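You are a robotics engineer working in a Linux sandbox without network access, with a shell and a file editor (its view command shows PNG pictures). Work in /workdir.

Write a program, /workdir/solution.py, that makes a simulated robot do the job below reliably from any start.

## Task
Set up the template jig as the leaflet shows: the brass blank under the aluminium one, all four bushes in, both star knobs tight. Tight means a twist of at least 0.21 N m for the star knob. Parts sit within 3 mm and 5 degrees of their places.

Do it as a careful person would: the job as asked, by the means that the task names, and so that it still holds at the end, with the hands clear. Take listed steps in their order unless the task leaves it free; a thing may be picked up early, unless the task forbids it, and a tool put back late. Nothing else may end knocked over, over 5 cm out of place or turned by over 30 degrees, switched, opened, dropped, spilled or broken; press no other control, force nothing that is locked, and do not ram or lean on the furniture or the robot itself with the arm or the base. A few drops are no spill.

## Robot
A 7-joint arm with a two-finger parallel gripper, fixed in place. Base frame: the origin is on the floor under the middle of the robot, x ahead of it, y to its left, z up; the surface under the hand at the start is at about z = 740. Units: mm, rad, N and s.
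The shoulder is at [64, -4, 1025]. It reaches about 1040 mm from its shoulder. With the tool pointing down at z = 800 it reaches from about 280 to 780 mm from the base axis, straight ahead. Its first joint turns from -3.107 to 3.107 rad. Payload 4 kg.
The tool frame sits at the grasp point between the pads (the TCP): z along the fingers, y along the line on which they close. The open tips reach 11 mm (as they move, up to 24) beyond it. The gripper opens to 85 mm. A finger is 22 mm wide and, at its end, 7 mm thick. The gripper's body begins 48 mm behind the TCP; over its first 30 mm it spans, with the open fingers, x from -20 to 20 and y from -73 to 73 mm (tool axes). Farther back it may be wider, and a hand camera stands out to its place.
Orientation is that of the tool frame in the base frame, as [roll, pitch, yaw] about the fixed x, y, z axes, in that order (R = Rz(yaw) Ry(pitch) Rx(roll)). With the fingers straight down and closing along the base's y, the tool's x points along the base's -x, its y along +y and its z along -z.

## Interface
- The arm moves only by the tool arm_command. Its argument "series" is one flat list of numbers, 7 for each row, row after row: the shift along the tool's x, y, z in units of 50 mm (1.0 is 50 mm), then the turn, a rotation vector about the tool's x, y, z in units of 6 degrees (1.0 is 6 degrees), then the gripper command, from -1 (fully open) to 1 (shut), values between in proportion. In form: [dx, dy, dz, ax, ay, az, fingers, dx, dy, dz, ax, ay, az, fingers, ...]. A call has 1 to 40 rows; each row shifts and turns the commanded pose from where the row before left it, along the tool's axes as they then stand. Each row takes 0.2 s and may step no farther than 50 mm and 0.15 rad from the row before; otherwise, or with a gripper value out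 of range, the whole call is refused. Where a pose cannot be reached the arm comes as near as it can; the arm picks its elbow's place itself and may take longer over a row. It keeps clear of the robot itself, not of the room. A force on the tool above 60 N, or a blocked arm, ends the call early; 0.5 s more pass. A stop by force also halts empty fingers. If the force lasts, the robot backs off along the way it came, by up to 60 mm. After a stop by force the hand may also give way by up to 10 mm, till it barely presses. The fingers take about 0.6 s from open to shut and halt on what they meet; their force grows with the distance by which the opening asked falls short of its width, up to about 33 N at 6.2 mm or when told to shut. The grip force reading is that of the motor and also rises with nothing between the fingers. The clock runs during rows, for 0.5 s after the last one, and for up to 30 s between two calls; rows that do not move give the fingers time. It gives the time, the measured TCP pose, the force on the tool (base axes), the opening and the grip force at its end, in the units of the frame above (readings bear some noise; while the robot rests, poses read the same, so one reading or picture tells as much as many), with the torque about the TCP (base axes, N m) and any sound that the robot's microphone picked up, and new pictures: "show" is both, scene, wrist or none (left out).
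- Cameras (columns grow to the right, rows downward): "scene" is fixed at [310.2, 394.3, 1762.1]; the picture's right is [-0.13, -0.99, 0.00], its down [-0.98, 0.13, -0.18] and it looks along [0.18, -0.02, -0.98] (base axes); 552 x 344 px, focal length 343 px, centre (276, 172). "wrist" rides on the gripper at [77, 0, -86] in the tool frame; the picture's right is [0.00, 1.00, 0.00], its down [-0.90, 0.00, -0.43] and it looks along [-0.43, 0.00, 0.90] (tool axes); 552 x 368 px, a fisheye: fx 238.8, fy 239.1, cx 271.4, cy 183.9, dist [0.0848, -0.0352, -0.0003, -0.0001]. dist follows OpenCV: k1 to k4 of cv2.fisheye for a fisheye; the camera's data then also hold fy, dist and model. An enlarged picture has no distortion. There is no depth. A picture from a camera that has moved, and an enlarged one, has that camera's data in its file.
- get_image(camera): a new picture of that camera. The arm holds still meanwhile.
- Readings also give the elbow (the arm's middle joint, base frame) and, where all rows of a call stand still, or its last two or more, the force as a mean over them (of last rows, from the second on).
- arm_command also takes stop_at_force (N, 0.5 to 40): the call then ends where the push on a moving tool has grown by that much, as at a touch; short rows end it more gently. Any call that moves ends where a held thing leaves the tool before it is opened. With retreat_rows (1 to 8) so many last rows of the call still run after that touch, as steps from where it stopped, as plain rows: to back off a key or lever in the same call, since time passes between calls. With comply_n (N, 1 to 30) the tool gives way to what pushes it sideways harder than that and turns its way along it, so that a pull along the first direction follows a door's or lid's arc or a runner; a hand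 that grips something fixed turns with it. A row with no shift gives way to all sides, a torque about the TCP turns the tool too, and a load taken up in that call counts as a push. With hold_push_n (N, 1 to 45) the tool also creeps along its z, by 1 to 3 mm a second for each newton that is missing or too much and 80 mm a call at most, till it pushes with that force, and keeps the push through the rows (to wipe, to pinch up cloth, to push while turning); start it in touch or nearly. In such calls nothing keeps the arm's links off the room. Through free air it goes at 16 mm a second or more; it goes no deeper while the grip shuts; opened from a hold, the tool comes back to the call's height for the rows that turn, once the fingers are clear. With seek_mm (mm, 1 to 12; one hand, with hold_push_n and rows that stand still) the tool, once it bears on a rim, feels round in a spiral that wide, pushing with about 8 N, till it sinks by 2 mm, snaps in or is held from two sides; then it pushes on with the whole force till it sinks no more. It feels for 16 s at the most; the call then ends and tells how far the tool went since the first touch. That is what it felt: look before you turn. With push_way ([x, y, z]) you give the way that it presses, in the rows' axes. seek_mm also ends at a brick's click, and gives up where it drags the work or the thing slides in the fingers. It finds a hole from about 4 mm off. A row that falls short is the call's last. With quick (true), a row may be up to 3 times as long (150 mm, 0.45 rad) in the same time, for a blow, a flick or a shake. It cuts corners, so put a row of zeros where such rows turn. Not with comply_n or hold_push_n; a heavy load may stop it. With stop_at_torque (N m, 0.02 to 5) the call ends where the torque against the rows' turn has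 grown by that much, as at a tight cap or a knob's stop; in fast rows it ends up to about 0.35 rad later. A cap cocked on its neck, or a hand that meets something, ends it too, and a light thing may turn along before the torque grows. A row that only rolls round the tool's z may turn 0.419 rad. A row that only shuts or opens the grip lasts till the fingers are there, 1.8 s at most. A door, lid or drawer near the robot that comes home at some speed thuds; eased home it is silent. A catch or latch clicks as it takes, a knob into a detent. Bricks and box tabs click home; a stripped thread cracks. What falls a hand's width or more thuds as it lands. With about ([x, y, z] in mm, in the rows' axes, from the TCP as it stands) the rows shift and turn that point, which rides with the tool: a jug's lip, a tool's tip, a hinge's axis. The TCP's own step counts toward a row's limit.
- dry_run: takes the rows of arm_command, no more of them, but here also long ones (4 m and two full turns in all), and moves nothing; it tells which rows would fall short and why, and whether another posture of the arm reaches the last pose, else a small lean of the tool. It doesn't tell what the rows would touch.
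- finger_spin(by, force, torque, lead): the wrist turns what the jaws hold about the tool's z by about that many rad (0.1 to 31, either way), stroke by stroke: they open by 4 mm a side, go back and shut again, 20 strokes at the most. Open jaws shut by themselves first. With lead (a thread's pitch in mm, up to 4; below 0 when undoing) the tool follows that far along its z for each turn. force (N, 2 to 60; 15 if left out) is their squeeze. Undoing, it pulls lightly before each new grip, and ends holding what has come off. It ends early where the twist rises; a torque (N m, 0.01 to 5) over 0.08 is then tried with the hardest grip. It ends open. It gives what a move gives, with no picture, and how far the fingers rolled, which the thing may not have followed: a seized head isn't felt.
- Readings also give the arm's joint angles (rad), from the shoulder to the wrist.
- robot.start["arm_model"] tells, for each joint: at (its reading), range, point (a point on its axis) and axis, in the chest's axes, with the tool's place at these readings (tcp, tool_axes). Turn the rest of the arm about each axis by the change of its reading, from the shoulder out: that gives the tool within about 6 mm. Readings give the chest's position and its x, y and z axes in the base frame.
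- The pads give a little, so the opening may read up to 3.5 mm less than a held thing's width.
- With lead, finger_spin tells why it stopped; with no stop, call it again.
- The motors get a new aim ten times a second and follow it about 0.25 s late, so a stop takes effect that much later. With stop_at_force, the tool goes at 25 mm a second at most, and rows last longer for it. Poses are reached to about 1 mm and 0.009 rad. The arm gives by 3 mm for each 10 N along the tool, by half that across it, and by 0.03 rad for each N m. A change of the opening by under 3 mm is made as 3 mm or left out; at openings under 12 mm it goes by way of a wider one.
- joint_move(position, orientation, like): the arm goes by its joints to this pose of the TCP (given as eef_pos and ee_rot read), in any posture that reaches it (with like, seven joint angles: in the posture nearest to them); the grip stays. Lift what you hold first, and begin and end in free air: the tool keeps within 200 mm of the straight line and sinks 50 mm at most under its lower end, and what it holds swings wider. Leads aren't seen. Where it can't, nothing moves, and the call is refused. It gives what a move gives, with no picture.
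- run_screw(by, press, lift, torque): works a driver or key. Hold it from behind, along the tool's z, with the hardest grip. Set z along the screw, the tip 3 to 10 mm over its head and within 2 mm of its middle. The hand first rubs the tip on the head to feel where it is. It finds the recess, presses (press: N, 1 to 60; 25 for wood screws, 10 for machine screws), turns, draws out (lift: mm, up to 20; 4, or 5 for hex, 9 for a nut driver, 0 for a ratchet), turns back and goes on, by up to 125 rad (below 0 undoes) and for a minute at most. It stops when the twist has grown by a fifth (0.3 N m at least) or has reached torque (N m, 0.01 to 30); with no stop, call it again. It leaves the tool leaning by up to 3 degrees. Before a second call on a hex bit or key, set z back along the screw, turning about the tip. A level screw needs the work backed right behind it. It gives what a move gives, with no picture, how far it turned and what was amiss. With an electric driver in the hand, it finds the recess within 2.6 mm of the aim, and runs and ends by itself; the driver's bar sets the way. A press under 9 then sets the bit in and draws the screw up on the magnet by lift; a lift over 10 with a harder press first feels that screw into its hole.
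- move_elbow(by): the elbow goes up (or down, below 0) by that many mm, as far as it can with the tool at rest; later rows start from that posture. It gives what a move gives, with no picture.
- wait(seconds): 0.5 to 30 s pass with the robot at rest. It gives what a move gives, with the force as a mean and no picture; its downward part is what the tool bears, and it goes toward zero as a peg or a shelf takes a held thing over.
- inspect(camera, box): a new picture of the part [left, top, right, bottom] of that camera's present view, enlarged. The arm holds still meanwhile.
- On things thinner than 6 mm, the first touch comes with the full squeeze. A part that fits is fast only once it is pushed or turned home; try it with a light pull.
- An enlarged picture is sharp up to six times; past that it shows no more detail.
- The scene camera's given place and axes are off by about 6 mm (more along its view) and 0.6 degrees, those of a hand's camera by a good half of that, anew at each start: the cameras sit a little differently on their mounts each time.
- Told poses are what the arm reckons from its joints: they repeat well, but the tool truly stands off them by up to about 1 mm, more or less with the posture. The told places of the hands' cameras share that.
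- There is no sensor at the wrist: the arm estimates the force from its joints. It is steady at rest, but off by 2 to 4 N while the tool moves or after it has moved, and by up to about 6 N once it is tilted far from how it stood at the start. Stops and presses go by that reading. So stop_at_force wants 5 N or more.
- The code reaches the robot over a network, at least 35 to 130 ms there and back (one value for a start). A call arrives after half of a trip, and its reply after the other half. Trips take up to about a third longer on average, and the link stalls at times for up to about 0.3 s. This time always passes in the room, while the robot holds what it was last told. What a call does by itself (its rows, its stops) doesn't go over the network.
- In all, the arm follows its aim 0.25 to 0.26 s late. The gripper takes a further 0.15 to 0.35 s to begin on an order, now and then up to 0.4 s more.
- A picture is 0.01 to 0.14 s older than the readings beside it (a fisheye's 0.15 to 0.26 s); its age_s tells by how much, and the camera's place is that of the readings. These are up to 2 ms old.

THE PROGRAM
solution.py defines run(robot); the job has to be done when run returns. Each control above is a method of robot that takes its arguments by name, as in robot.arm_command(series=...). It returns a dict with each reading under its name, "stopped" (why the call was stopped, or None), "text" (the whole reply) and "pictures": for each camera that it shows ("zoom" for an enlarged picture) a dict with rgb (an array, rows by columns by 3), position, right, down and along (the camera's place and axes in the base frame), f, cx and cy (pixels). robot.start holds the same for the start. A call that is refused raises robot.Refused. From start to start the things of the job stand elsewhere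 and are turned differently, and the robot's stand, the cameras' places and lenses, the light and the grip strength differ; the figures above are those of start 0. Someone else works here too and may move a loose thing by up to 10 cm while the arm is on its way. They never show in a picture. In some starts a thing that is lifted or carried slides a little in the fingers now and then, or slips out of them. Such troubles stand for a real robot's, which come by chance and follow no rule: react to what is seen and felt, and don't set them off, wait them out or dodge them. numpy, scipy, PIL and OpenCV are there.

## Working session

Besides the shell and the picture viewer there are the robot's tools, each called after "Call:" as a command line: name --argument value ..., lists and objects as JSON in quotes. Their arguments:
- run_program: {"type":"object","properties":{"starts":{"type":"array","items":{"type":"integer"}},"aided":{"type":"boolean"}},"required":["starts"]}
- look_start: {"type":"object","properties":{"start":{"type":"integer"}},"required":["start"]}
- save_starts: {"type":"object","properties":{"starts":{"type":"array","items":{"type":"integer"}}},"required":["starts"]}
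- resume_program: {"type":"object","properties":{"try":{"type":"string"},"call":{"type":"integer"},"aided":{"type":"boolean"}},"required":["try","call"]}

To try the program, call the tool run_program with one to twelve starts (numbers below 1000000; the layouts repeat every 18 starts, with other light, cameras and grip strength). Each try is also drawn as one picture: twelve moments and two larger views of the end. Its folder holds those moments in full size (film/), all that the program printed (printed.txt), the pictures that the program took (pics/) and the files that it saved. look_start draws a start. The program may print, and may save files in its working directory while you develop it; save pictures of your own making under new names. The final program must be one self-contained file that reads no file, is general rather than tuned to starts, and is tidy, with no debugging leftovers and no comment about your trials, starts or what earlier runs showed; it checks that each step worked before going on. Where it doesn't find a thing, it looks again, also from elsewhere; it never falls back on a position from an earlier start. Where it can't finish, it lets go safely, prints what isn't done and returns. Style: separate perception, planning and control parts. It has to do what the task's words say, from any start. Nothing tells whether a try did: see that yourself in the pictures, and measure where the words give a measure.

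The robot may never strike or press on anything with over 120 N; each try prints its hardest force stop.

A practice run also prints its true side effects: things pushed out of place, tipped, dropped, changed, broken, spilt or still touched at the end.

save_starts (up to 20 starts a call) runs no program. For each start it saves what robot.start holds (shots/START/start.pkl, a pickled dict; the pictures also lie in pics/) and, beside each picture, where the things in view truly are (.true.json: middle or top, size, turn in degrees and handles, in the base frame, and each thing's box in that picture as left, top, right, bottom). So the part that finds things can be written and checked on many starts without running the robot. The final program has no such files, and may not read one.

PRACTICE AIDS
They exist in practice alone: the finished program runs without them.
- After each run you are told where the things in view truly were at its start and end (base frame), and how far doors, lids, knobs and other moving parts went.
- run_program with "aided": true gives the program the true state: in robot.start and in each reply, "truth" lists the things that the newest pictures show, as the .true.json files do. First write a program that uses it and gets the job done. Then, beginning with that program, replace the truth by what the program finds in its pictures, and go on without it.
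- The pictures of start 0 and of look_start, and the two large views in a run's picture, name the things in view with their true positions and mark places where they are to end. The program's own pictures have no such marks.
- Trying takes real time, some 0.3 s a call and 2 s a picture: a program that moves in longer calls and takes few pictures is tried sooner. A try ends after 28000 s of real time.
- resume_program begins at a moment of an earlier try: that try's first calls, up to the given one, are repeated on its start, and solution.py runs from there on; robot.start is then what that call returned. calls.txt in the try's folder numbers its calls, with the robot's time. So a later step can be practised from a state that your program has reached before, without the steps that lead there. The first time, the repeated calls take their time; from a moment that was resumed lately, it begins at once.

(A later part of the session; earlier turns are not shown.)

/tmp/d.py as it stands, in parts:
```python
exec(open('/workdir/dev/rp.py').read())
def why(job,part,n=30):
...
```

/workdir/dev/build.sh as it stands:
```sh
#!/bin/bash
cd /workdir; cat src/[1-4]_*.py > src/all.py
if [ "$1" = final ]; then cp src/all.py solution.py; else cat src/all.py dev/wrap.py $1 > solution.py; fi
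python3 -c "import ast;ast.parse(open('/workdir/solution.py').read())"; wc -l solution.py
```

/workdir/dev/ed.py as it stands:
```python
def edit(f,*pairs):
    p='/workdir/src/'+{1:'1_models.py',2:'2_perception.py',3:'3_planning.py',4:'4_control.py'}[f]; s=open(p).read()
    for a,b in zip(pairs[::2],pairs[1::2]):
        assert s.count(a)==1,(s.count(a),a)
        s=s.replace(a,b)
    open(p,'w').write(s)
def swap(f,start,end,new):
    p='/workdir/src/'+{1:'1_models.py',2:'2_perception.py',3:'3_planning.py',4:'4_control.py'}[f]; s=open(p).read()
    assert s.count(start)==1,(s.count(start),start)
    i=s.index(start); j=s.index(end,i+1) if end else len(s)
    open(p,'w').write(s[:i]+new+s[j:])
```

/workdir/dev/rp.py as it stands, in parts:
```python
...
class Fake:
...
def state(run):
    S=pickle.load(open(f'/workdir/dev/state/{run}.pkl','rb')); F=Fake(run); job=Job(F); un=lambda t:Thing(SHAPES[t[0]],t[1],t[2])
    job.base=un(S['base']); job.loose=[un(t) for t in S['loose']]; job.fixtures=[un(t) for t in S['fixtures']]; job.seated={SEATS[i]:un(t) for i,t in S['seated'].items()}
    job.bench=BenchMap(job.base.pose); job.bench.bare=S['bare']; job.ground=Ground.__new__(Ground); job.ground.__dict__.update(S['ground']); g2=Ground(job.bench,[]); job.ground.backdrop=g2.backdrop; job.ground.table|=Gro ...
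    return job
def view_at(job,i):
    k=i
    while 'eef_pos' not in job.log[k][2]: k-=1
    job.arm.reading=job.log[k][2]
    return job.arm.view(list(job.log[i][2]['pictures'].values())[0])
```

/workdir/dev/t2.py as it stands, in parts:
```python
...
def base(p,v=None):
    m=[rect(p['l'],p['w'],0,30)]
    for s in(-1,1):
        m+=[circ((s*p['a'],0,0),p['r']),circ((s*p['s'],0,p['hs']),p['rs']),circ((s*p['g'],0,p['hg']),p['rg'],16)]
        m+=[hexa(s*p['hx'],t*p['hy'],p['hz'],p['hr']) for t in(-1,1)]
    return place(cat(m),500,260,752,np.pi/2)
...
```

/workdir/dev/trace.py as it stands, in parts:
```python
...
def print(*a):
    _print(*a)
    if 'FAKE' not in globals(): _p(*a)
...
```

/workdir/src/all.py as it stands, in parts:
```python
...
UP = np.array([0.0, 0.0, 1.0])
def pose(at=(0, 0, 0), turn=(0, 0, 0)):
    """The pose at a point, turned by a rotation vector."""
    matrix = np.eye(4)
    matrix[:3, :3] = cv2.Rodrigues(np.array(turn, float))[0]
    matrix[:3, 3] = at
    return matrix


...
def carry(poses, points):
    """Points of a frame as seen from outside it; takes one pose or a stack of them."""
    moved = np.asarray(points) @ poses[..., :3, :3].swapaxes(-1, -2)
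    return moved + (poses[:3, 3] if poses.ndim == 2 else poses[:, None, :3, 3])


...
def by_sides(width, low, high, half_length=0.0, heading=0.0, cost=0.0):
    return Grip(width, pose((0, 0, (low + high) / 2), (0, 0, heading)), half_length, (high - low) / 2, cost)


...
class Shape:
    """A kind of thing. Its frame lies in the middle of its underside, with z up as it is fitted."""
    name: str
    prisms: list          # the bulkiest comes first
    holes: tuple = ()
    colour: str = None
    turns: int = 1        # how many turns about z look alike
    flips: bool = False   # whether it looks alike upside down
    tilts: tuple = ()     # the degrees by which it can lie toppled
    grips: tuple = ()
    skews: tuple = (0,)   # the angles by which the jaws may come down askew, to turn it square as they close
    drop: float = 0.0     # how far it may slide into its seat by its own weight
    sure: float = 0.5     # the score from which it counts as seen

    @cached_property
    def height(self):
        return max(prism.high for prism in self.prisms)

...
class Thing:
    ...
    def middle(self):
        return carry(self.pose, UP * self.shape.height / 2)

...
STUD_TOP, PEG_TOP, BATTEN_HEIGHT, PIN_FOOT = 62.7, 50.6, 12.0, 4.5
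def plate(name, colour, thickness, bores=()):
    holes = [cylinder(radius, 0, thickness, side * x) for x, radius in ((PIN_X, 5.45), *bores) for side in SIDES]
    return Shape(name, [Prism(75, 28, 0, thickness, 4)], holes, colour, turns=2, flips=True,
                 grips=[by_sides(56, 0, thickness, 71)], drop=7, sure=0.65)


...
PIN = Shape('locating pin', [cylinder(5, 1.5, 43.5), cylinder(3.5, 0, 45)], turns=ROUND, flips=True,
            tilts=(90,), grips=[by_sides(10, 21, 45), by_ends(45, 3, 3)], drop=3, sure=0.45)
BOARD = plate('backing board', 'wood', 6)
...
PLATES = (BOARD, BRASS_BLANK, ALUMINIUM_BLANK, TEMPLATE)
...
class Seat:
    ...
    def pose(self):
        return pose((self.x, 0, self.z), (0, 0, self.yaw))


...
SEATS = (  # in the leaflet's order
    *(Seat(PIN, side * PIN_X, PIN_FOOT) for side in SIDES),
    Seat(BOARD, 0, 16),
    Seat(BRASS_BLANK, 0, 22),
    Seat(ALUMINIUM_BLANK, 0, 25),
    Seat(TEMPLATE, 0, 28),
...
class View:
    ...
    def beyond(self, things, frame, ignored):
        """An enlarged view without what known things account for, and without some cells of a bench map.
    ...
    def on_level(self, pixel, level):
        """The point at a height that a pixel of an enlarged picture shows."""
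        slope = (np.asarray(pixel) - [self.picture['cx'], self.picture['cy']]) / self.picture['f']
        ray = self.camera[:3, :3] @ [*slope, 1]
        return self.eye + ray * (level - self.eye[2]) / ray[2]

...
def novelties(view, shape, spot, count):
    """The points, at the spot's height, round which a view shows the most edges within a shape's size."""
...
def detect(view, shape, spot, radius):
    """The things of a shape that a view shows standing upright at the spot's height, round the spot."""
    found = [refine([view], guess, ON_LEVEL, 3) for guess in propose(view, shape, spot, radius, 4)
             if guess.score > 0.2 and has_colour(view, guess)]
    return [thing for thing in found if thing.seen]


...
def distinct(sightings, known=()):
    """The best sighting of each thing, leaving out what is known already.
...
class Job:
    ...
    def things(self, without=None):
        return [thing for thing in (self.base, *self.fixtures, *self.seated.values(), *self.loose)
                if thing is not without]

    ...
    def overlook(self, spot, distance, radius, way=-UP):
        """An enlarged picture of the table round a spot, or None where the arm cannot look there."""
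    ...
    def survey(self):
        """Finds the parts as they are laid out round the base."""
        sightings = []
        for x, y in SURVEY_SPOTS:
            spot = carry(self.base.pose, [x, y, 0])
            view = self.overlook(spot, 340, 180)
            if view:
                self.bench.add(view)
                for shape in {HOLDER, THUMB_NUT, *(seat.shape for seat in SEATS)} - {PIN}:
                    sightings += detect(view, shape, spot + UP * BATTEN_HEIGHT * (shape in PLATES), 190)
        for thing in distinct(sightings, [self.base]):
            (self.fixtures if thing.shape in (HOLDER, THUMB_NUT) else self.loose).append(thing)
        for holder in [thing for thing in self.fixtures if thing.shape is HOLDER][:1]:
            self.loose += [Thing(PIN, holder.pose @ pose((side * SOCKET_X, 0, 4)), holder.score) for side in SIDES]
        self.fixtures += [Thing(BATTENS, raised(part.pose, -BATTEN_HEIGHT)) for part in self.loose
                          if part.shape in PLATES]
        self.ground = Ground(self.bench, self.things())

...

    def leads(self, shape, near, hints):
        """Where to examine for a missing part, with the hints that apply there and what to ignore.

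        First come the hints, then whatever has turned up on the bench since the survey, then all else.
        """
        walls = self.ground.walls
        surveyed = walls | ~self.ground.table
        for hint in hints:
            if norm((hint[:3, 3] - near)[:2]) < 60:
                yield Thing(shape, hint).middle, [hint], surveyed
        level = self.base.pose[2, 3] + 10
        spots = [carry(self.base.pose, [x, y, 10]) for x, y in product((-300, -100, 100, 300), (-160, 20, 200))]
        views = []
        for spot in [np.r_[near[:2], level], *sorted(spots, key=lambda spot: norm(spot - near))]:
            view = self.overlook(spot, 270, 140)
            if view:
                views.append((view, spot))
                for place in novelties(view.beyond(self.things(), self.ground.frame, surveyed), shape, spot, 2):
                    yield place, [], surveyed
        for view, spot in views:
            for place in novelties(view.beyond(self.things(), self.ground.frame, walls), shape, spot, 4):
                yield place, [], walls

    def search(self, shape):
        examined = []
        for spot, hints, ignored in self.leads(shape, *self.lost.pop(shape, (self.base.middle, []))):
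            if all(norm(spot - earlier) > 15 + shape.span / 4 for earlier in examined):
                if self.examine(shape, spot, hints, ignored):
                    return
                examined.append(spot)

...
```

Call:
resume_program --try "035_start103" --call 81

```text
start 103: the program ran to its end; ended at 888 s after 161 calls; force stops 0; side effects: none; picture: runs/037_start103/film.png
truly, at the start (base frame, mm): locating pin middle [541.0, 472.0, 766.0], turned -90.0 degrees; locating pin middle [541.0, 428.0, 766.0], turned -90.0 degrees; brown backing board middle [664.0, 139.0, 755.0], turned -89.0 degrees; brass blank middle [486.0, -45.0, 753.0], turned -90.0 degrees; long aluminium blank middle [658.0, -45.0, 753.0], turned -90.0 degrees; red drill template middle [572.0, -45.0, 756.0], turned -90.0 degrees; large drill bush middle [367.0, 130.0, 749.0], turned -176.0 degrees; small drill bush middle [360.0, 438.0, 749.0], turned -29.0 degrees; small drill bush middle [310.0, 63.0, 749.0], turned 4.0 degrees; large drill bush middle [331.0, 338.0, 749.0], turned 18.0 degrees; blue heel spacer middle [659.0, 544.0, 750.0], turned -144.0 degrees; strap clamp middle [398.0, 294.0, 745.0], turned -116.0 degrees; blue heel spacer middle [409.0, 136.0, 750.0], turned -37.0 degrees; strap clamp middle [432.0, 408.0, 745.0], turned 68.0 degrees; star knob middle [653.0, 429.0, 754.0], turned -44.0 degrees; star knob middle [282.0, 522.0, 754.0], turned 37.0 degrees
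truly, at the end (base frame, mm): locating pin middle [501.0, 263.0, 766.0], turned -90.0 degrees; locating pin middle [501.0, 157.0, 766.0], turned -92.0 degrees; brass blank middle [501.0, 210.0, 763.0], turned -90.0 degrees; long aluminium blank middle [658.0, -45.0, 753.0], turned -90.0 degrees; red drill template middle [572.0, -45.0, 756.0], turned -90.0 degrees; large drill bush middle [367.0, 130.0, 749.0], turned -176.0 degrees; small drill bush middle [360.0, 438.0, 749.0], turned -29.0 degrees; small drill bush middle [310.0, 63.0, 749.0], turned 4.0 degrees; large drill bush middle [331.0, 338.0, 749.0], turned 18.0 degrees; blue heel spacer middle [659.0, 544.0, 750.0], turned -144.0 degrees; strap clamp middle [398.0, 294.0, 745.0], turned -116.0 degrees; blue heel spacer middle [409.0, 136.0, 750.0], turned -37.0 degrees; strap clamp middle [432.0, 408.0, 745.0], turned 68.0 degrees; star knob middle [653.0, 429.0, 754.0], turned -44.0 degrees; star knob middle [282.0, 522.0, 754.0], turned 37.0 degrees; template jig leaflet middle [840.0, 146.0, 873.0], turned -91.0 degrees
Not done: aluminium blank not in place; drill template not in place; small bush not in place; small bush not in place; large bush not in place; large bush not in place; heel spacer not in place; heel spacer not in place; strap clamp not in place; strap clamp not in place; star knob not in place; star knob not in place; star knob not tight; star knob not tight
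calls 162 real 1270 cpu 377
```

```bash
cd /workdir && cut -c1-200 runs/037_start103/trace.txt
```

```text
#3   regain [ 0.48  0.82  0.91  1.92  2.27 -0.85 -0.68] -> [ 0.39  0.37 -0.07  1.68  0.03  1.09 -0.03]
#5   overlook [501. 210. 749.] True
#11   examine brass blank [492.  24. 749.] h0 -> none 0.43
#17   examine brass blank [434. 160. 749.] h0 -> none 0.00
#19   overlook [521. 310. 749.] True
#25   examine brass blank [541. 452. 749.] h0 -> none 0.00
#31   examine brass blank [419. 384. 749.] h0 -> none 0.00
#33   overlook [521. 110. 749.] True
#39   examine brass blank [618.  13. 749.] h0 -> none 0.00
#41   overlook [341. 310. 749.] True
#48   examine brass blank [206. 256. 749.] h0 -> none 0.00
#54   examine brass blank [203. 387. 749.] h0 -> none 0.00
#57   overlook [341. 110. 749.] True
#63   examine brass blank [205.  96. 749.] h0 -> none 0.00
#65   overlook [701. 310. 749.] True
#71   examine brass blank [797. 372. 749.] h0 -> none 0.00
#77   examine brass blank [551. 373. 749.] h0 -> none 0.00
#79   overlook [701. 110. 749.] True
#85   examine brass blank [551. 166. 749.] h0 -> none 0.00
#87   overlook [521. 510. 749.] True
#93   examine brass blank [518. 421. 749.] h0 -> none 0.00
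#100   examine brass blank [542. 543. 749.] h0 -> none 0.00
#103   overlook [521. -90. 749.] True
#109   examine brass blank [ 491. -107.  749.] h0 -> none 0.45
#112   overlook [341. 510. 749.] True
#118   examine brass blank [213. 455. 749.] h0 -> none 0.00
#121   overlook [341. -90. 749.] True
#123   overlook [701. 510. 749.] True
#129   examine brass blank [585. 464. 749.] h0 -> none 0.00
#131   overlook [701. -90. 749.] True
#137   examine brass blank [ 600. -189.  749.] h0 -> none 0.00
#143   examine brass blank [529. -64. 749.] h0 -> [486.66 -44.73 753.16] 0.84 tilt 0.1
#143   searched; truth []
#145 PICK brass blank at [486.78 -44.73 752.63] tilt 0.2 cost 0.9 lean 0.2/0.0 play 6.0 short 4.3  sight 0.90
#151   hand 0.82 off [-0.16  0.2  -0.6 ] [-0.  -0.  -0.1] guide 0.17 [0. 0.]
#155   down [ 0.25 -0.64  3.08] of 33.0 F [-0.5, 1.8, -0.9] row 10:
#159   back 0.81 off [ 0.28 -0.64 -0.03] [-0.2  0.  -0.2]
#161 Not done: aluminium blank not in place; drill template not in place; small bush not in place; small bush not in place; large bush not in place; large bush not in place; heel spacer not in place; 
#161 calls 162 real 1270 cpu 377
```

```bash
cd /workdir && python3 - <<'E'
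import sys; sys.path.insert(0,'/workdir/dev')
from ed import *
swap(4,"    def leads(self, shape, near, hints):","    def search(self, shape):",'''    def leads(self, shape, near, hints):
        """Where to examine for a missing part, with the hints that apply there and what to ignore.

        First come the hints, then whatever looks like the part or has turned up since the survey, then all else.
        """
        walls = self.ground.walls
        surveyed = walls | ~self.ground.table
        for hint in hints:
            if norm((hint[:3, 3] - near)[:2]) < 60:
                yield Thing(shape, hint).middle, [hint], surveyed
        spots = [carry(self.base.pose, [x, y, 0]) for x, y in product((-300, -100, 100, 300), (-160, 20, 200))]
        views = []
        for foot in [np.r_[near[:2], self.base.pose[2, 3]], *sorted(spots, key=lambda spot: norm(spot - near))]:
            spot = foot + 10 * UP
            view = self.overlook(spot, 270, 140)
            if view:
                views.append((view, spot))
                upright = [part for rise in {0, BATTEN_HEIGHT * (shape in PLATES)}
                           for part in detect(view, shape, foot + rise * UP, 140)]
                for part in distinct(upright, self.things()):
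                    yield part.middle, [part.pose], surveyed
                for place in novelties(view.beyond(self.things(), self.ground.frame, surveyed), shape, spot, 2):
                    yield place, [], surveyed
        for view, spot in views:
            for place in novelties(view.beyond(self.things(), self.ground.frame, walls), shape, spot, 4):
                yield place, [], walls

''')
E
cat > /tmp/t.py <<'E'
exec(open('/tmp/d.py').read())
job=state('035_start103'); job.log=Fake('037_start103').log
for i in (5,19,33,41,57,65,79,87,103,112,121,123,131):
    v=view_at(job,i); foot=v.on_level(np.array(v.rgb.shape[:2])/2,job.base.pose[2,3]); out=[]; t0=time.time()
    for shape in {s.shape for s in SEATS}:
        up=[p for r in {0,12*(shape in PLATES)} for p in detect(v,shape,foot+r*UP,140)]
        out+=[(p.shape.name,p.middle.round().tolist(),round(p.score,2)) for p in distinct(up,job.things())]
    print(i,foot.round(),round(time.time()-t0),out)
E
python3 /tmp/t.py
```

```text
5 [503. 213. 739.] 2 []
19 [523. 315. 739.] 3 []
33 [525. 114. 739.] 2 []
41 [343. 314. 739.] 2 []
57 [345. 109. 739.] 2 []
65 [704. 314. 739.] 2 []
79 [705. 114. 739.] 2 []
87 [522. 517. 739.] 2 []
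103 [525. -89. 739.] 3 [('locating pin', [489.0, -97.0, 762.0], 0.51), ('brass blank', [487.0, -45.0, 753.0], 0.92)]
112 [341. 514. 739.] 2 []
121 [345. -94. 739.] 2 [('brass blank', [487.0, -45.0, 753.0], 0.73)]
123 [703. 517. 739.] 2 []
131 [707. -88. 739.] 2 []
```

```bash
cd /workdir && python3 - <<'E'
import sys; sys.path.insert(0,'/workdir/dev')
from ed import *
edit(1,"""    tilts: tuple = ()     # the degrees by which it can lie toppled
""","""    stands: tuple = (0,)  # how high over the table it may be found upright, the usual first
    tilts: tuple = ()     # the degrees by which it can lie toppled
""","""                 grips=[by_sides(56, 0, thickness, 71)], drop=7, sure=0.65)""",
"""                 stands=(BATTEN_HEIGHT, 0), grips=[by_sides(56, 0, thickness, 71)], drop=7, sure=0.65)""",
"""            tilts=(90,), grips=[by_sides(10, 21, 45)""","""            stands=(), tilts=(90,), grips=[by_sides(10, 21, 45)""")
edit(4,"""                upright = [part for rise in {0, BATTEN_HEIGHT * (shape in PLATES)}
                           for part in detect(view, shape, foot + rise * UP, 140)]
""","""                upright = [part for rise in shape.stands for part in detect(view, shape, foot + rise * UP, 140)]
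""","""                    sightings += detect(view, shape, spot + UP * BATTEN_HEIGHT * (shape in PLATES), 190)
""","""                    sightings += detect(view, shape, spot + UP * shape.stands[0], 190)
""")
E
awk 'length>120{print FILENAME": "FNR": "length}' src/[1-4]*.py; dev/build.sh dev/trace.py && cp src/all.py dev/vers/038_all.py && rm -rf runs/00* runs/01*
```

```text
1880 solution.py
```

Call:
run_program --starts '[118,119,120,121,112,113,114,115,116,117,128,129]'

```text
start 118: the program ran to its end; ended at 194 s after 66 calls; force stops 0; side effects: none; picture: runs/038_start118/film.png
truly, at the start (base frame, mm): locating pin middle [541.0, 522.0, 766.0], turned -90.0 degrees; locating pin middle [541.0, 478.0, 766.0], turned -90.0 degrees; brown backing board middle [658.0, 190.0, 755.0], turned -90.0 degrees; brass blank middle [486.0, 5.0, 753.0], turned -90.0 degrees; long aluminium blank middle [658.0, 5.0, 753.0], turned -90.0 degrees; red drill template middle [576.0, 5.0, 756.0], turned -91.0 degrees; large drill bush middle [619.0, 463.0, 749.0], turned 102.0 degrees; small drill bush middle [362.0, 417.0, 749.0], turned 139.0 degrees; small drill bush middle [407.0, 358.0, 749.0], turned -4.0 degrees; large drill bush middle [354.0, 474.0, 749.0], turned -30.0 degrees; blue heel spacer middle [434.0, 244.0, 750.0], turned -118.0 degrees; strap clamp middle [592.0, 337.0, 745.0], turned 102.0 degrees; blue heel spacer middle [312.0, 420.0, 750.0], turned -175.0 degrees; strap clamp middle [486.0, 595.0, 745.0], turned 157.0 degrees; star knob middle [604.0, 611.0, 754.0], turned -111.0 degrees; star knob middle [647.0, 399.0, 754.0], turned 96.0 degrees
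truly, at the end (base frame, mm): locating pin middle [541.0, 522.0, 766.0], turned -90.0 degrees; locating pin middle [451.0, 213.0, 745.0], turned -180.0 degrees; brown backing board middle [658.0, 190.0, 755.0], turned -90.0 degrees; brass blank middle [486.0, 5.0, 753.0], turned -90.0 degrees; long aluminium blank middle [658.0, 5.0, 753.0], turned -90.0 degrees; red drill template middle [576.0, 5.0, 756.0], turned -91.0 degrees; large drill bush middle [619.0, 463.0, 749.0], turned 102.0 degrees; small drill bush middle [362.0, 417.0, 749.0], turned 139.0 degrees; small drill bush middle [407.0, 358.0, 749.0], turned -4.0 degrees; large drill bush middle [354.0, 474.0, 749.0], turned -30.0 degrees; blue heel spacer middle [434.0, 244.0, 750.0], turned -118.0 degrees; strap clamp middle [592.0, 337.0, 745.0], turned 102.0 degrees; blue heel spacer middle [312.0, 420.0, 750.0], turned -175.0 degrees; strap clamp middle [486.0, 595.0, 745.0], turned 157.0 degrees; star knob middle [604.0, 611.0, 754.0], turned -111.0 degrees; star knob middle [647.0, 399.0, 754.0], turned 96.0 degrees
Trying again: the locating pin slipped out of the fingers.
Trying again: the locating pin had to be pushed into the open.
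Stopping: the locating pin lies where the hand cannot get at it.
Not done: locating pin not in place; locating pin not in place; backing board not in place; brass blank not in place; aluminium blank not in place; drill template not in place; small bush not in place; small bush not in place; large bush not in place; large bush not in place; heel spacer not in place; heel spacer not in place; strap clamp not in place; strap clamp not in place; star knob not in place; star knob not in place; star knob not tight; star knob not tight
calls 67 real 263 cpu 61

start 119: the program ran to its end; ended at 1040 s after 330 calls; force stops 0; side effects: none; picture: runs/038_start119/film.png
truly, at the start (base frame, mm): locating pin middle [541.0, 472.0, 766.0], turned -90.0 degrees; locating pin middle [541.0, 428.0, 766.0], turned -90.0 degrees; brown backing board middle [658.0, 140.0, 755.0], turned -90.0 degrees; brass blank middle [486.0, -45.0, 753.0], turned -90.0 degrees; long aluminium blank middle [658.0, -45.0, 753.0], turned -90.0 degrees; red drill template middle [572.0, -45.0, 756.0], turned -90.0 degrees; large drill bush middle [587.0, 306.0, 749.0], turned 59.0 degrees; small drill bush middle [307.0, 350.0, 749.0], turned 41.0 degrees; small drill bush middle [448.0, 410.0, 749.0], turned -132.0 degrees; large drill bush middle [615.0, 371.0, 749.0], turned -159.0 degrees; blue heel spacer middle [353.0, 544.0, 750.0], turned -157.0 degrees; strap clamp middle [599.0, 96.0, 745.0], turned -79.0 degrees; blue heel spacer middle [493.0, 413.0, 750.0], turned -114.0 degrees; strap clamp middle [705.0, 484.0, 745.0], turned -110.0 degrees; star knob middle [606.0, 494.0, 754.0], turned -22.0 degrees; star knob middle [413.0, 305.0, 754.0], turned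 -47.0 degrees
truly, at the end (base frame, mm): locating pin middle [501.0, 263.0, 766.0], turned -89.0 degrees; locating pin middle [501.0, 157.0, 766.0], turned -90.0 degrees; brown backing board middle [501.0, 210.0, 759.0], turned -90.0 degrees; brass blank middle [501.0, 209.0, 763.0], turned -90.0 degrees; long aluminium blank middle [501.0, 210.0, 766.0], turned -90.0 degrees; red drill template middle [501.0, 210.0, 772.0], turned -90.0 degrees; large drill bush middle [501.0, 177.0, 777.0], turned 59.0 degrees; small drill bush middle [501.0, 221.0, 777.0], turned 41.0 degrees; small drill bush middle [501.0, 200.0, 777.0], turned -131.0 degrees; large drill bush middle [501.0, 245.0, 777.0], turned -159.0 degrees; blue heel spacer middle [501.0, 337.0, 766.0], turned -38.0 degrees; strap clamp middle [500.0, 110.0, 781.0], turned -90.0 degrees; blue heel spacer middle [501.0, 85.0, 766.0], turned -84.0 degrees; strap clamp middle [501.0, 310.0, 781.0], turned 90.0 degrees; star knob middle [501.0, 310.0, 801.0], turned -74.0 degrees; star knob middle [501.0, 110.0, 801.0], turned -71.0 degrees
Trying again: the brass blank slipped out of the fingers.
Trying again: the aluminium blank slipped out of the fingers.
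The jig is set up and both knobs are tight.
calls 331 real 1380 cpu 113

start 120: the program ran to its end; ended at 931 s after 302 calls; force stops 0; side effects: none; picture: runs/038_start120/film.png
truly, at the start (base frame, mm): locating pin middle [541.0, 522.0, 766.0], turned -90.0 degrees; locating pin middle [541.0, 478.0, 766.0], turned -90.0 degrees; brown backing board middle [658.0, 190.0, 755.0], turned -90.0 degrees; brass blank middle [486.0, 5.0, 753.0], turned -90.0 degrees; long aluminium blank middle [658.0, 5.0, 753.0], turned -90.0 degrees; red drill template middle [572.0, 5.0, 756.0], turned -90.0 degrees; large drill bush middle [703.0, 481.0, 749.0], turned 149.0 degrees; small drill bush middle [580.0, 394.0, 749.0], turned -66.0 degrees; small drill bush middle [415.0, 193.0, 749.0], turned 113.0 degrees; large drill bush middle [408.0, 393.0, 749.0], turned 77.0 degrees; blue heel spacer middle [369.0, 213.0, 750.0], turned 143.0 degrees; strap clamp middle [678.0, 399.0, 745.0], turned -41.0 degrees; blue heel spacer middle [598.0, 457.0, 750.0], turned -95.0 degrees; strap clamp middle [648.0, 559.0, 745.0], turned 164.0 degrees; star knob middle [679.0, 331.0, 754.0], turned 18.0 degrees; star knob middle [358.0, 369.0, 754.0], turned 48.0 degrees
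truly, at the end (base frame, mm): locating pin middle [501.0, 314.0, 767.0], turned -90.0 degrees; locating pin middle [501.0, 208.0, 767.0], turned -89.0 degrees; brown backing board middle [501.0, 260.0, 759.0], turned -90.0 degrees; brass blank middle [501.0, 260.0, 763.0], turned -90.0 degrees; long aluminium blank middle [501.0, 260.0, 766.0], turned -90.0 degrees; red drill template middle [501.0, 261.0, 772.0], turned -90.0 degrees; large drill bush middle [501.0, 295.0, 777.0], turned -178.0 degrees; small drill bush middle [501.0, 272.0, 777.0], turned -38.0 degrees; small drill bush middle [501.0, 250.0, 777.0], turned 111.0 degrees; large drill bush middle [501.0, 227.0, 777.0], turned 76.0 degrees; strap clamp middle [501.0, 161.0, 781.0], turned -90.0 degrees; blue heel spacer middle [502.0, 386.0, 766.0], turned -50.0 degrees; strap clamp middle [501.0, 359.0, 781.0], turned 90.0 degrees; star knob middle [501.0, 360.0, 801.0], turned -16.0 degrees; star knob middle [501.0, 160.0, 801.0], turned -13.0 degrees; brass thumb nut middle [569.0, -130.0, 746.0], turned 0.0 degrees
The jig is set up and both knobs are tight.
calls 303 real 1410 cpu 74

start 121: the program ran to its end; ended at 1086 s after 344 calls; force stops 0; side effects: none; picture: runs/038_start121/film.png
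truly, at the start (base frame, mm): locating pin middle [541.0, 472.0, 766.0], turned -90.0 degrees; locating pin middle [541.0, 428.0, 766.0], turned -90.0 degrees; brown backing board middle [664.0, 139.0, 755.0], turned -89.0 degrees; brass blank middle [486.0, -45.0, 753.0], turned -90.0 degrees; long aluminium blank middle [658.0, -45.0, 753.0], turned -90.0 degrees; red drill template middle [572.0, -45.0, 756.0], turned -90.0 degrees; large drill bush middle [367.0, 130.0, 749.0], turned -176.0 degrees; small drill bush middle [360.0, 438.0, 749.0], turned -29.0 degrees; small drill bush middle [310.0, 63.0, 749.0], turned 4.0 degrees; large drill bush middle [331.0, 338.0, 749.0], turned 18.0 degrees; blue heel spacer middle [659.0, 544.0, 750.0], turned -144.0 degrees; strap clamp middle [398.0, 294.0, 745.0], turned -116.0 degrees; blue heel spacer middle [409.0, 136.0, 750.0], turned -37.0 degrees; strap clamp middle [432.0, 408.0, 745.0], turned 68.0 degrees; star knob middle [653.0, 429.0, 754.0], turned -44.0 degrees; star knob middle [282.0, 522.0, 754.0], turned 37.0 degrees
truly, at the end (base frame, mm): locating pin middle [501.0, 263.0, 767.0], turned -90.0 degrees; locating pin middle [502.0, 157.0, 767.0], turned -90.0 degrees; brown backing board middle [501.0, 210.0, 759.0], turned -90.0 degrees; brass blank middle [501.0, 210.0, 763.0], turned -90.0 degrees; long aluminium blank middle [501.0, 210.0, 766.0], turned -90.0 degrees; red drill template middle [502.0, 210.0, 772.0], turned -90.0 degrees; large drill bush middle [502.0, 176.0, 777.0], turned -141.0 degrees; small drill bush middle [502.0, 220.0, 777.0], turned -29.0 degrees; small drill bush middle [502.0, 199.0, 777.0], turned 0.0 degrees; large drill bush middle [502.0, 244.0,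 777.0], turned 16.0 degrees; blue heel spacer middle [501.0, 337.0, 766.0], turned -130.0 degrees; strap clamp middle [501.0, 110.0, 781.0], turned -90.0 degrees; strap clamp middle [501.0, 310.0, 781.0], turned 90.0 degrees; star knob middle [501.0, 110.0, 801.0], turned -73.0 degrees; star knob middle [501.0, 310.0, 801.0], turned -11.0 degrees; template jig leaflet middle [840.0, 146.0, 873.0], turned -91.0 degrees
Trying again: the large bush slipped out of the fingers.
Trying again: the strap clamp slipped out of the fingers.
Trying again: the strap clamp slipped out of the fingers.
Trying again: the strap clamp slipped out of the fingers.
The jig is set up and both knobs are tight.
calls 345 real 1557 cpu 156

start 112: the program ran to its end; ended at 949 s after 314 calls; force stops 0; side effects: none; picture: runs/038_start112/film.png
truly, at the start (base frame, mm): locating pin middle [541.0, 522.0, 766.0], turned -90.0 degrees; locating pin middle [541.0, 478.0, 766.0], turned -90.0 degrees; brown backing board middle [658.0, 190.0, 755.0], turned -90.0 degrees; brass blank middle [486.0, 5.0, 753.0], turned -90.0 degrees; long aluminium blank middle [658.0, 5.0, 753.0], turned -90.0 degrees; red drill template middle [572.0, 5.0, 756.0], turned -90.0 degrees; large drill bush middle [627.0, 495.0, 749.0], turned 40.0 degrees; small drill bush middle [404.0, 306.0, 749.0], turned 70.0 degrees; small drill bush middle [355.0, 349.0, 749.0], turned 30.0 degrees; large drill bush middle [632.0, 422.0, 749.0], turned -75.0 degrees; blue heel spacer middle [629.0, 306.0, 750.0], turned 173.0 degrees; strap clamp middle [386.0, 442.0, 745.0], turned -170.0 degrees; blue heel spacer middle [675.0, 548.0, 750.0], turned -149.0 degrees; strap clamp middle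 [451.0, 553.0, 745.0], turned -43.0 degrees; star knob middle [538.0, 590.0, 754.0], turned 100.0 degrees; star knob middle [375.0, 516.0, 754.0], turned 62.0 degrees
truly, at the end (base frame, mm): locating pin middle [501.0, 313.0, 767.0], turned -92.0 degrees; locating pin middle [501.0, 207.0, 767.0], turned -91.0 degrees; brown backing board middle [501.0, 260.0, 759.0], turned -90.0 degrees; brass blank middle [501.0, 261.0, 763.0], turned -90.0 degrees; long aluminium blank middle [502.0, 261.0, 766.0], turned -90.0 degrees; red drill template middle [502.0, 261.0, 772.0], turned -90.0 degrees; large drill bush middle [502.0, 295.0, 777.0], turned 73.0 degrees; small drill bush middle [502.0, 250.0, 777.0], turned 73.0 degrees; small drill bush middle [502.0, 272.0, 777.0], turned 31.0 degrees; large drill bush middle [502.0, 227.0, 777.0], turned -75.0 degrees; strap clamp middle [502.0, 161.0, 781.0], turned -90.0 degrees; blue heel spacer middle [502.0, 386.0, 766.0], turned -104.0 degrees; strap clamp middle [502.0, 360.0, 781.0], turned 90.0 degrees; star knob middle [501.0, 360.0, 801.0], turned 106.0 degrees; star knob middle [501.0, 160.0, 801.0], turned -70.0 degrees; brass thumb nut middle [569.0, -130.0, 746.0], turned 0.0 degrees
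Trying again: the star knob is not where it was seen.
The jig is set up and both knobs are tight.
calls 315 real 1247 cpu 72

start 113: the program ran to its end; ended at 1179 s after 382 calls; force stops 0; side effects: none; picture: runs/038_start113/film.png
truly, at the start (base frame, mm): locating pin middle [541.0, 522.0, 766.0], turned -90.0 degrees; locating pin middle [541.0, 478.0, 766.0], turned -90.0 degrees; brown backing board middle [658.0, 190.0, 755.0], turned -90.0 degrees; brass blank middle [486.0, 5.0, 753.0], turned -90.0 degrees; long aluminium blank middle [658.0, 5.0, 753.0], turned -90.0 degrees; red drill template middle [572.0, 5.0, 756.0], turned -90.0 degrees; large drill bush middle [418.0, 397.0, 749.0], turned -110.0 degrees; small drill bush middle [590.0, 425.0, 749.0], turned 21.0 degrees; small drill bush middle [605.0, 363.0, 749.0], turned -14.0 degrees; large drill bush middle [321.0, 542.0, 749.0], turned -10.0 degrees; blue heel spacer middle [410.0, 173.0, 750.0], turned 2.0 degrees; strap clamp middle [656.0, 339.0, 745.0], turned -109.0 degrees; blue heel spacer middle [637.0, 493.0, 750.0], turned 76.0 degrees; strap clamp middle [709.0, 559.0, 745.0], turned 116.0 degrees; star knob middle [591.0, 518.0, 754.0], turned -91.0 degrees; star knob middle [391.0, 495.0, 754.0], turned -155.0 degrees
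truly, at the end (base frame, mm): locating pin middle [502.0, 314.0, 767.0], turned -90.0 degrees; locating pin middle [501.0, 208.0, 767.0], turned -90.0 degrees; brown backing board middle [501.0, 260.0, 759.0], turned -90.0 degrees; brass blank middle [502.0, 261.0, 763.0], turned -90.0 degrees; long aluminium blank middle [502.0, 261.0, 766.0], turned -90.0 degrees; red drill template middle [502.0, 261.0, 772.0], turned -90.0 degrees; large drill bush middle [502.0, 227.0, 777.0], turned -101.0 degrees; small drill bush middle [502.0, 250.0, 777.0], turned 20.0 degrees; small drill bush middle [502.0, 272.0, 777.0], turned -112.0 degrees; large drill bush middle [502.0, 295.0, 777.0], turned 35.0 degrees; strap clamp middle [501.0, 160.0, 781.0], turned -90.0 degrees; blue heel spacer middle [501.0, 386.0, 766.0], turned 150.0 degrees; strap clamp middle [502.0, 360.0, 781.0], turned 90.0 degrees; star knob middle [501.0, 360.0, 801.0], turned -138.0 degrees; star knob middle [501.0, 160.0, 801.0], turned 169.0 degrees; template jig leaflet middle [843.0, 171.0, 873.0], turned -79.0 degrees
Trying again: the fingers did not close on the small bush.
Trying again: the small bush is not where it was seen.
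Trying again: the large bush slipped out of the fingers.
Trying again: the strap clamp slipped out of the fingers.
The jig is set up and both knobs are tight.
calls 383 real 1577 cpu 173

start 114: the program ran to its end; ended at 1107 s after 342 calls; force stops 0; side effects: none; picture: runs/038_start114/film.png
truly, at the start (base frame, mm): locating pin middle [572.0, -541.0, 766.0], turned 180.0 degrees; locating pin middle [528.0, -541.0, 766.0], turned 180.0 degrees; brown backing board middle [240.0, -658.0, 755.0], turned -180.0 degrees; brass blank middle [55.0, -486.0, 753.0], turned -180.0 degrees; long aluminium blank middle [55.0, -658.0, 753.0], turned -180.0 degrees; red drill template middle [55.0, -572.0, 756.0], turned -180.0 degrees; large drill bush middle [336.0, -327.0, 749.0], turned 180.0 degrees; small drill bush middle [188.0, -272.0, 749.0], turned 140.0 degrees; small drill bush middle [253.0, -421.0, 749.0], turned -49.0 degrees; large drill bush middle [436.0, -399.0, 749.0], turned 83.0 degrees; blue heel spacer middle [479.0, -685.0, 750.0], turned 141.0 degrees; strap clamp middle [279.0, -583.0, 745.0], turned -50.0 degrees; blue heel spacer middle [380.0, -631.0, 750.0], turned -102.0 degrees; strap clamp middle [486.0, -597.0, 745.0], turned -131.0 degrees; star knob middle [406.0, -314.0, 754.0], turned -142.0 degrees; star knob middle [573.0, -425.0, 754.0], turned -131.0 degrees
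truly, at the end (base frame, mm): locating pin middle [363.0, -502.0, 767.0], turned 180.0 degrees; locating pin middle [257.0, -501.0, 767.0], turned -179.0 degrees; brown backing board middle [310.0, -501.0, 759.0], turned 180.0 degrees; brass blank middle [311.0, -501.0, 763.0], turned 180.0 degrees; long aluminium blank middle [310.0, -501.0, 766.0], turned 180.0 degrees; red drill template middle [310.0, -502.0, 772.0], turned 180.0 degrees; large drill bush middle [344.0, -502.0, 777.0], turned 180.0 degrees; small drill bush middle [320.0, -502.0, 777.0], turned 79.0 degrees; small drill bush middle [299.0, -502.0, 777.0], turned -48.0 degrees; large drill bush middle [275.0, -502.0, 777.0], turned 81.0 degrees; blue heel spacer middle [436.0, -502.0, 766.0], turned 170.0 degrees; strap clamp middle [410.0, -501.0, 781.0], turned 0.0 degrees; strap clamp middle [210.0, -501.0, 781.0], turned -180.0 degrees; star knob middle [210.0, -501.0, 801.0], turned -156.0 degrees; star knob middle [410.0, -501.0, 801.0], turned -163.0 degrees; brass thumb nut middle [-80.0, -569.0, 746.0], turned -90.0 degrees
Trying again: the strap clamp slipped out of the fingers.
Trying again: the strap clamp did not stay as it was put.
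The jig is set up and both knobs are tight.
calls 343 real 1502 cpu 192

start 115: the program ran to its end; ended at 1795 s after 435 calls; force stops 0; side effects: none; picture: runs/038_start115/film.png
truly, at the start (base frame, mm): locating pin middle [478.0, -541.0, 766.0], turned 180.0 degrees; brown backing board middle [190.0, -658.0, 755.0], turned 180.0 degrees; brass blank middle [4.0, -480.0, 753.0], turned 179.0 degrees; long aluminium blank middle [5.0, -658.0, 753.0], turned 180.0 degrees; red drill template middle [5.0, -572.0, 756.0], turned 180.0 degrees; large drill bush middle [122.0, -582.0, 749.0], turned 14.0 degrees; small drill bush middle [344.0, -612.0, 749.0], turned 128.0 degrees; small drill bush middle [21.0, -802.0, 749.0], turned -1.0 degrees; large drill bush middle [383.0, -367.0, 749.0], turned -70.0 degrees; blue heel spacer middle [490.0, -602.0, 750.0], turned 102.0 degrees; strap clamp middle [328.0, -667.0, 745.0], turned -19.0 degrees; blue heel spacer middle [331.0, -420.0, 750.0], turned -173.0 degrees; strap clamp middle [532.0, -669.0, 745.0], turned 78.0 degrees; star knob middle [571.0, -417.0, 754.0], turned -157.0 degrees; star knob middle [513.0, -365.0, 754.0], turned -11.0 degrees
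truly, at the end (base frame, mm): brown backing board middle [260.0, -501.0, 759.0], turned 180.0 degrees; brass blank middle [260.0, -502.0, 763.0], turned 180.0 degrees; long aluminium blank middle [236.0, -578.0, 741.0], turned 177.0 degrees; red drill template middle [5.0, -572.0, 756.0], turned 180.0 degrees; large drill bush middle [122.0, -582.0, 749.0], turned 14.0 degrees; small drill bush middle [344.0, -612.0, 749.0], turned 128.0 degrees; large drill bush middle [383.0, -367.0, 749.0], turned -70.0 degrees; blue heel spacer middle [490.0, -602.0, 750.0], turned 102.0 degrees; strap clamp middle [328.0, -667.0, 745.0], turned -19.0 degrees; blue heel spacer middle [331.0, -420.0, 750.0], turned -173.0 degrees; strap clamp middle [532.0, -669.0, 745.0], turned 78.0 degrees; star knob middle [571.0, -417.0, 754.0], turned -157.0 degrees; star knob middle [513.0, -365.0, 754.0], turned -11.0 degrees
Trying again: the aluminium blank slipped out of the fingers.
Trying again: the aluminium blank had to be pushed into the open.
Trying again: the aluminium blank had to be pushed into the open.
Trying again: the aluminium blank had to be pushed into the open.
Stopping: no aluminium blank is to be found.
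Not done: aluminium blank not in place; drill template not in place; small bush not in place; small bush not in place; large bush not in place; large bush not in place; heel spacer not in place; heel spacer not in place; strap clamp not in place; strap clamp not in place; star knob not in place; star knob not in place; star knob not tight; star knob not tight
calls 436 real 2282 cpu 903

start 116: the program ran to its end; ended at 924 s after 310 calls; force stops 0; side effects: none; picture: runs/038_start116/film.png
truly, at the start (base frame, mm): locating pin middle [572.0, -491.0, 766.0], turned 180.0 degrees; locating pin middle [528.0, -491.0, 766.0], turned 180.0 degrees; brown backing board middle [240.0, -608.0, 755.0], turned -180.0 degrees; brass blank middle [55.0, -436.0, 753.0], turned -180.0 degrees; long aluminium blank middle [55.0, -608.0, 753.0], turned -180.0 degrees; red drill template middle [55.0, -522.0, 756.0], turned -180.0 degrees; large drill bush middle [565.0, -432.0, 749.0], turned -34.0 degrees; small drill bush middle [643.0, -486.0, 749.0], turned 149.0 degrees; small drill bush middle [299.0, -374.0, 749.0], turned 154.0 degrees; large drill bush middle [227.0, -370.0, 749.0], turned -103.0 degrees; blue heel spacer middle [544.0, -360.0, 750.0], turned 37.0 degrees; strap clamp middle [514.0, -588.0, 745.0], turned -126.0 degrees; blue heel spacer middle [413.0, -306.0, 750.0], turned -44.0 degrees; strap clamp middle [653.0, -554.0, 745.0], turned 168.0 degrees; star knob middle [603.0, -654.0, 754.0], turned -144.0 degrees; star knob middle [317.0, -285.0, 754.0], turned 147.0 degrees
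truly, at the end (base frame, mm): locating pin middle [363.0, -451.0, 766.0], turned 180.0 degrees; locating pin middle [257.0, -451.0, 766.0], turned 180.0 degrees; brown backing board middle [310.0, -451.0, 759.0], turned -180.0 degrees; brass blank middle [311.0, -451.0, 763.0], turned -180.0 degrees; long aluminium blank middle [311.0, -451.0, 766.0], turned -180.0 degrees; red drill template middle [311.0, -451.0, 772.0], turned -180.0 degrees; large drill bush middle [345.0, -451.0, 777.0], turned -35.0 degrees; small drill bush middle [321.0, -451.0, 777.0], turned 150.0 degrees; small drill bush middle [300.0, -451.0, 777.0], turned 155.0 degrees; large drill bush middle [277.0, -451.0, 777.0], turned -105.0 degrees; blue heel spacer middle [436.0, -451.0, 766.0], turned 35.0 degrees; strap clamp middle [211.0, -451.0, 781.0], turned -180.0 degrees; strap clamp middle [410.0, -452.0, 781.0], turned 1.0 degrees; star knob middle [410.0, -451.0, 801.0], turned -168.0 degrees; star knob middle [210.0, -451.0, 801.0], turned 77.0 degrees; brass thumb nut middle [-80.0, -519.0, 746.0], turned -90.0 degrees
Trying again: the star knob slipped out of the fingers.
The jig is set up and both knobs are tight.
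calls 311 real 1115 cpu 78

start 117: the program ran to its end; ended at 64 s after 28 calls; force stops 0; side effects: none; picture: runs/038_start117/film.png
truly, at the start (base frame, mm): locating pin middle [541.0, 522.0, 766.0], turned -90.0 degrees; locating pin middle [541.0, 478.0, 766.0], turned -90.0 degrees; brown backing board middle [658.0, 190.0, 755.0], turned -90.0 degrees; brass blank middle [486.0, 5.0, 753.0], turned -90.0 degrees; long aluminium blank middle [658.0, 5.0, 753.0], turned -90.0 degrees; red drill template middle [572.0, 5.0, 756.0], turned -90.0 degrees; large drill bush middle [747.0, 530.0, 749.0], turned 143.0 degrees; small drill bush middle [330.0, 91.0, 749.0], turned 133.0 degrees; small drill bush middle [399.0, 255.0, 749.0], turned -77.0 degrees; large drill bush middle [635.0, 332.0, 749.0], turned 8.0 degrees; blue heel spacer middle [680.0, 424.0, 750.0], turned 173.0 degrees; strap clamp middle [434.0, 487.0, 745.0], turned 174.0 degrees; blue heel spacer middle [411.0, 414.0, 750.0], turned 148.0 degrees; strap clamp middle [607.0, 600.0, 745.0], turned 68.0 degrees; star knob middle [619.0, 427.0, 754.0], turned 121.0 degrees; star knob middle [309.0, 565.0, 754.0], turned 101.0 degrees
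truly, at the end (base frame, mm): locating pin middle [541.0, 522.0, 766.0], turned -90.0 degrees; locating pin middle [541.0, 478.0, 766.0], turned -90.0 degrees; brown backing board middle [658.0, 190.0, 755.0], turned -90.0 degrees; brass blank middle [486.0, 5.0, 753.0], turned -90.0 degrees; long aluminium blank middle [658.0, 5.0, 753.0], turned -90.0 degrees; red drill template middle [572.0, 5.0, 756.0], turned -90.0 degrees; large drill bush middle [747.0, 530.0, 749.0], turned 143.0 degrees; small drill bush middle [330.0, 91.0, 749.0], turned 133.0 degrees; small drill bush middle [399.0, 255.0, 749.0], turned -77.0 degrees; large drill bush middle [635.0, 332.0, 749.0], turned 8.0 degrees; blue heel spacer middle [680.0, 424.0, 750.0], turned 173.0 degrees; strap clamp middle [434.0, 487.0, 745.0], turned 174.0 degrees; blue heel spacer middle [411.0, 414.0, 750.0], turned 148.0 degrees; strap clamp middle [607.0, 600.0, 745.0], turned 68.0 degrees; star knob middle [619.0, 427.0, 754.0], turned 121.0 degrees; star knob middle [309.0, 565.0, 754.0], turned 101.0 degrees
Stopping: the base is nowhere to be seen.
Not done: locating pin not in place; locating pin not in place; backing board not in place; brass blank not in place; aluminium blank not in place; drill template not in place; small bush not in place; small bush not in place; large bush not in place; large bush not in place; heel spacer not in place; heel spacer not in place; strap clamp not in place; strap clamp not in place; star knob not in place; star knob not in place; star knob not tight; star knob not tight
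calls 29 real 82 cpu 9

start 128: the program ran to its end; ended at 366 s after 163 calls; force stops 0; side effects: none; picture: runs/038_start128/film.png
truly, at the start (base frame, mm): locating pin middle [522.0, -491.0, 766.0], turned 180.0 degrees; locating pin middle [478.0, -491.0, 766.0], turned 180.0 degrees; brown backing board middle [190.0, -608.0, 755.0], turned -180.0 degrees; brass blank middle [5.0, -436.0, 753.0], turned -180.0 degrees; long aluminium blank middle [5.0, -608.0, 753.0], turned -180.0 degrees; red drill template middle [5.0, -522.0, 756.0], turned -180.0 degrees; large drill bush middle [383.0, -361.0, 749.0], turned -144.0 degrees; small drill bush middle [548.0, -650.0, 749.0], turned -147.0 degrees; small drill bush middle [318.0, -631.0, 749.0], turned -99.0 degrees; large drill bush middle [591.0, -500.0, 749.0], turned 167.0 degrees; blue heel spacer middle [578.0, -583.0, 750.0], turned 73.0 degrees; strap clamp middle [393.0, -649.0, 745.0], turned -19.0 degrees; blue heel spacer middle [586.0, -355.0, 750.0], turned 159.0 degrees; strap clamp middle [494.0, -579.0, 745.0], turned 27.0 degrees; star knob middle [263.0, -312.0, 754.0], turned 43.0 degrees; star knob middle [390.0, -253.0, 754.0], turned 48.0 degrees
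truly, at the end (base frame, mm): locating pin middle [313.0, -451.0, 767.0], turned 178.0 degrees; locating pin middle [207.0, -451.0, 767.0], turned 180.0 degrees; brown backing board middle [260.0, -451.0, 759.0], turned 180.0 degrees; brass blank middle [260.0, -451.0, 763.0], turned 180.0 degrees; long aluminium blank middle [261.0, -451.0, 766.0], turned -180.0 degrees; red drill template middle [260.0, -452.0, 772.0], turned -180.0 degrees; large drill bush middle [383.0, -361.0, 749.0], turned -144.0 degrees; small drill bush middle [548.0, -650.0, 749.0], turned -147.0 degrees; small drill bush middle [348.0, -441.0, 765.0], turned 71.0 degrees; large drill bush middle [591.0, -500.0, 749.0], turned 167.0 degrees; blue heel spacer middle [578.0, -583.0, 750.0], turned 73.0 degrees; strap clamp middle [393.0, -649.0, 745.0], turned -19.0 degrees; blue heel spacer middle [586.0, -355.0, 750.0], turned 159.0 degrees; strap clamp middle [494.0, -579.0, 745.0], turned 27.0 degrees; star knob middle [263.0, -312.0, 754.0], turned 43.0 degrees; star knob middle [390.0, -253.0, 754.0], turned 48.0 degrees
Trying again: the small bush slipped out of the fingers.
Trying again: the small bush slipped out of the fingers.
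Stopping: the small bush lies where the hand cannot get at it.
Not done: small bush not in place; small bush not in place; large bush not in place; large bush not in place; heel spacer not in place; heel spacer not in place; strap clamp not in place; strap clamp not in place; star knob not in place; star knob not in place; star knob not tight; star knob not tight
calls 164 real 426 cpu 84

start 129: the program ran to its end; ended at 881 s after 296 calls; force stops 0; side effects: none; picture: runs/038_start129/film.png
truly, at the start (base frame, mm): locating pin middle [572.0, -491.0, 766.0], turned 180.0 degrees; locating pin middle [528.0, -491.0, 766.0], turned 180.0 degrees; brown backing board middle [240.0, -608.0, 755.0], turned -180.0 degrees; brass blank middle [55.0, -439.0, 753.0], turned 179.0 degrees; long aluminium blank middle [55.0, -608.0, 753.0], turned -180.0 degrees; red drill template middle [55.0, -522.0, 756.0], turned -180.0 degrees; large drill bush middle [450.0, -645.0, 749.0], turned 89.0 degrees; small drill bush middle [276.0, -366.0, 749.0], turned -122.0 degrees; small drill bush middle [211.0, -319.0, 749.0], turned 25.0 degrees; large drill bush middle [455.0, -558.0, 749.0], turned 4.0 degrees; blue heel spacer middle [639.0, -501.0, 750.0], turned 22.0 degrees; strap clamp middle [373.0, -609.0, 745.0], turned 168.0 degrees; blue heel spacer middle [528.0, -529.0, 750.0], turned -2.0 degrees; strap clamp middle [385.0, -344.0, 745.0], turned 166.0 degrees; star knob middle [333.0, -506.0, 754.0], turned 75.0 degrees; star knob middle [589.0, -277.0, 754.0], turned 41.0 degrees
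truly, at the end (base frame, mm): locating pin middle [363.0, -452.0, 767.0], turned 176.0 degrees; locating pin middle [257.0, -452.0, 767.0], turned 179.0 degrees; brown backing board middle [310.0, -451.0, 759.0], turned 180.0 degrees; brass blank middle [311.0, -452.0, 763.0], turned 180.0 degrees; long aluminium blank middle [311.0, -452.0, 766.0], turned 180.0 degrees; red drill template middle [311.0, -452.0, 772.0], turned 180.0 degrees; large drill bush middle [344.0, -452.0, 777.0], turned 135.0 degrees; small drill bush middle [299.0, -453.0, 777.0], turned -123.0 degrees; small drill bush middle [322.0, -452.0, 777.0], turned 41.0 degrees; large drill bush middle [276.0, -452.0, 777.0], turned 5.0 degrees; blue heel spacer middle [435.0, -451.0, 766.0], turned 7.0 degrees; strap clamp middle [410.0, -451.0, 781.0], turned 0.0 degrees; strap clamp middle [211.0, -451.0, 781.0], turned 180.0 degrees; star knob middle [210.0, -451.0, 801.0], turned 18.0 degrees; star knob middle [410.0, -451.0, 801.0], turned 13.0 degrees; brass thumb nut middle [-80.0, -519.0, 746.0], turned -90.0 degrees
The jig is set up and both knobs are tight.
calls 297 real 1231 cpu 41
```

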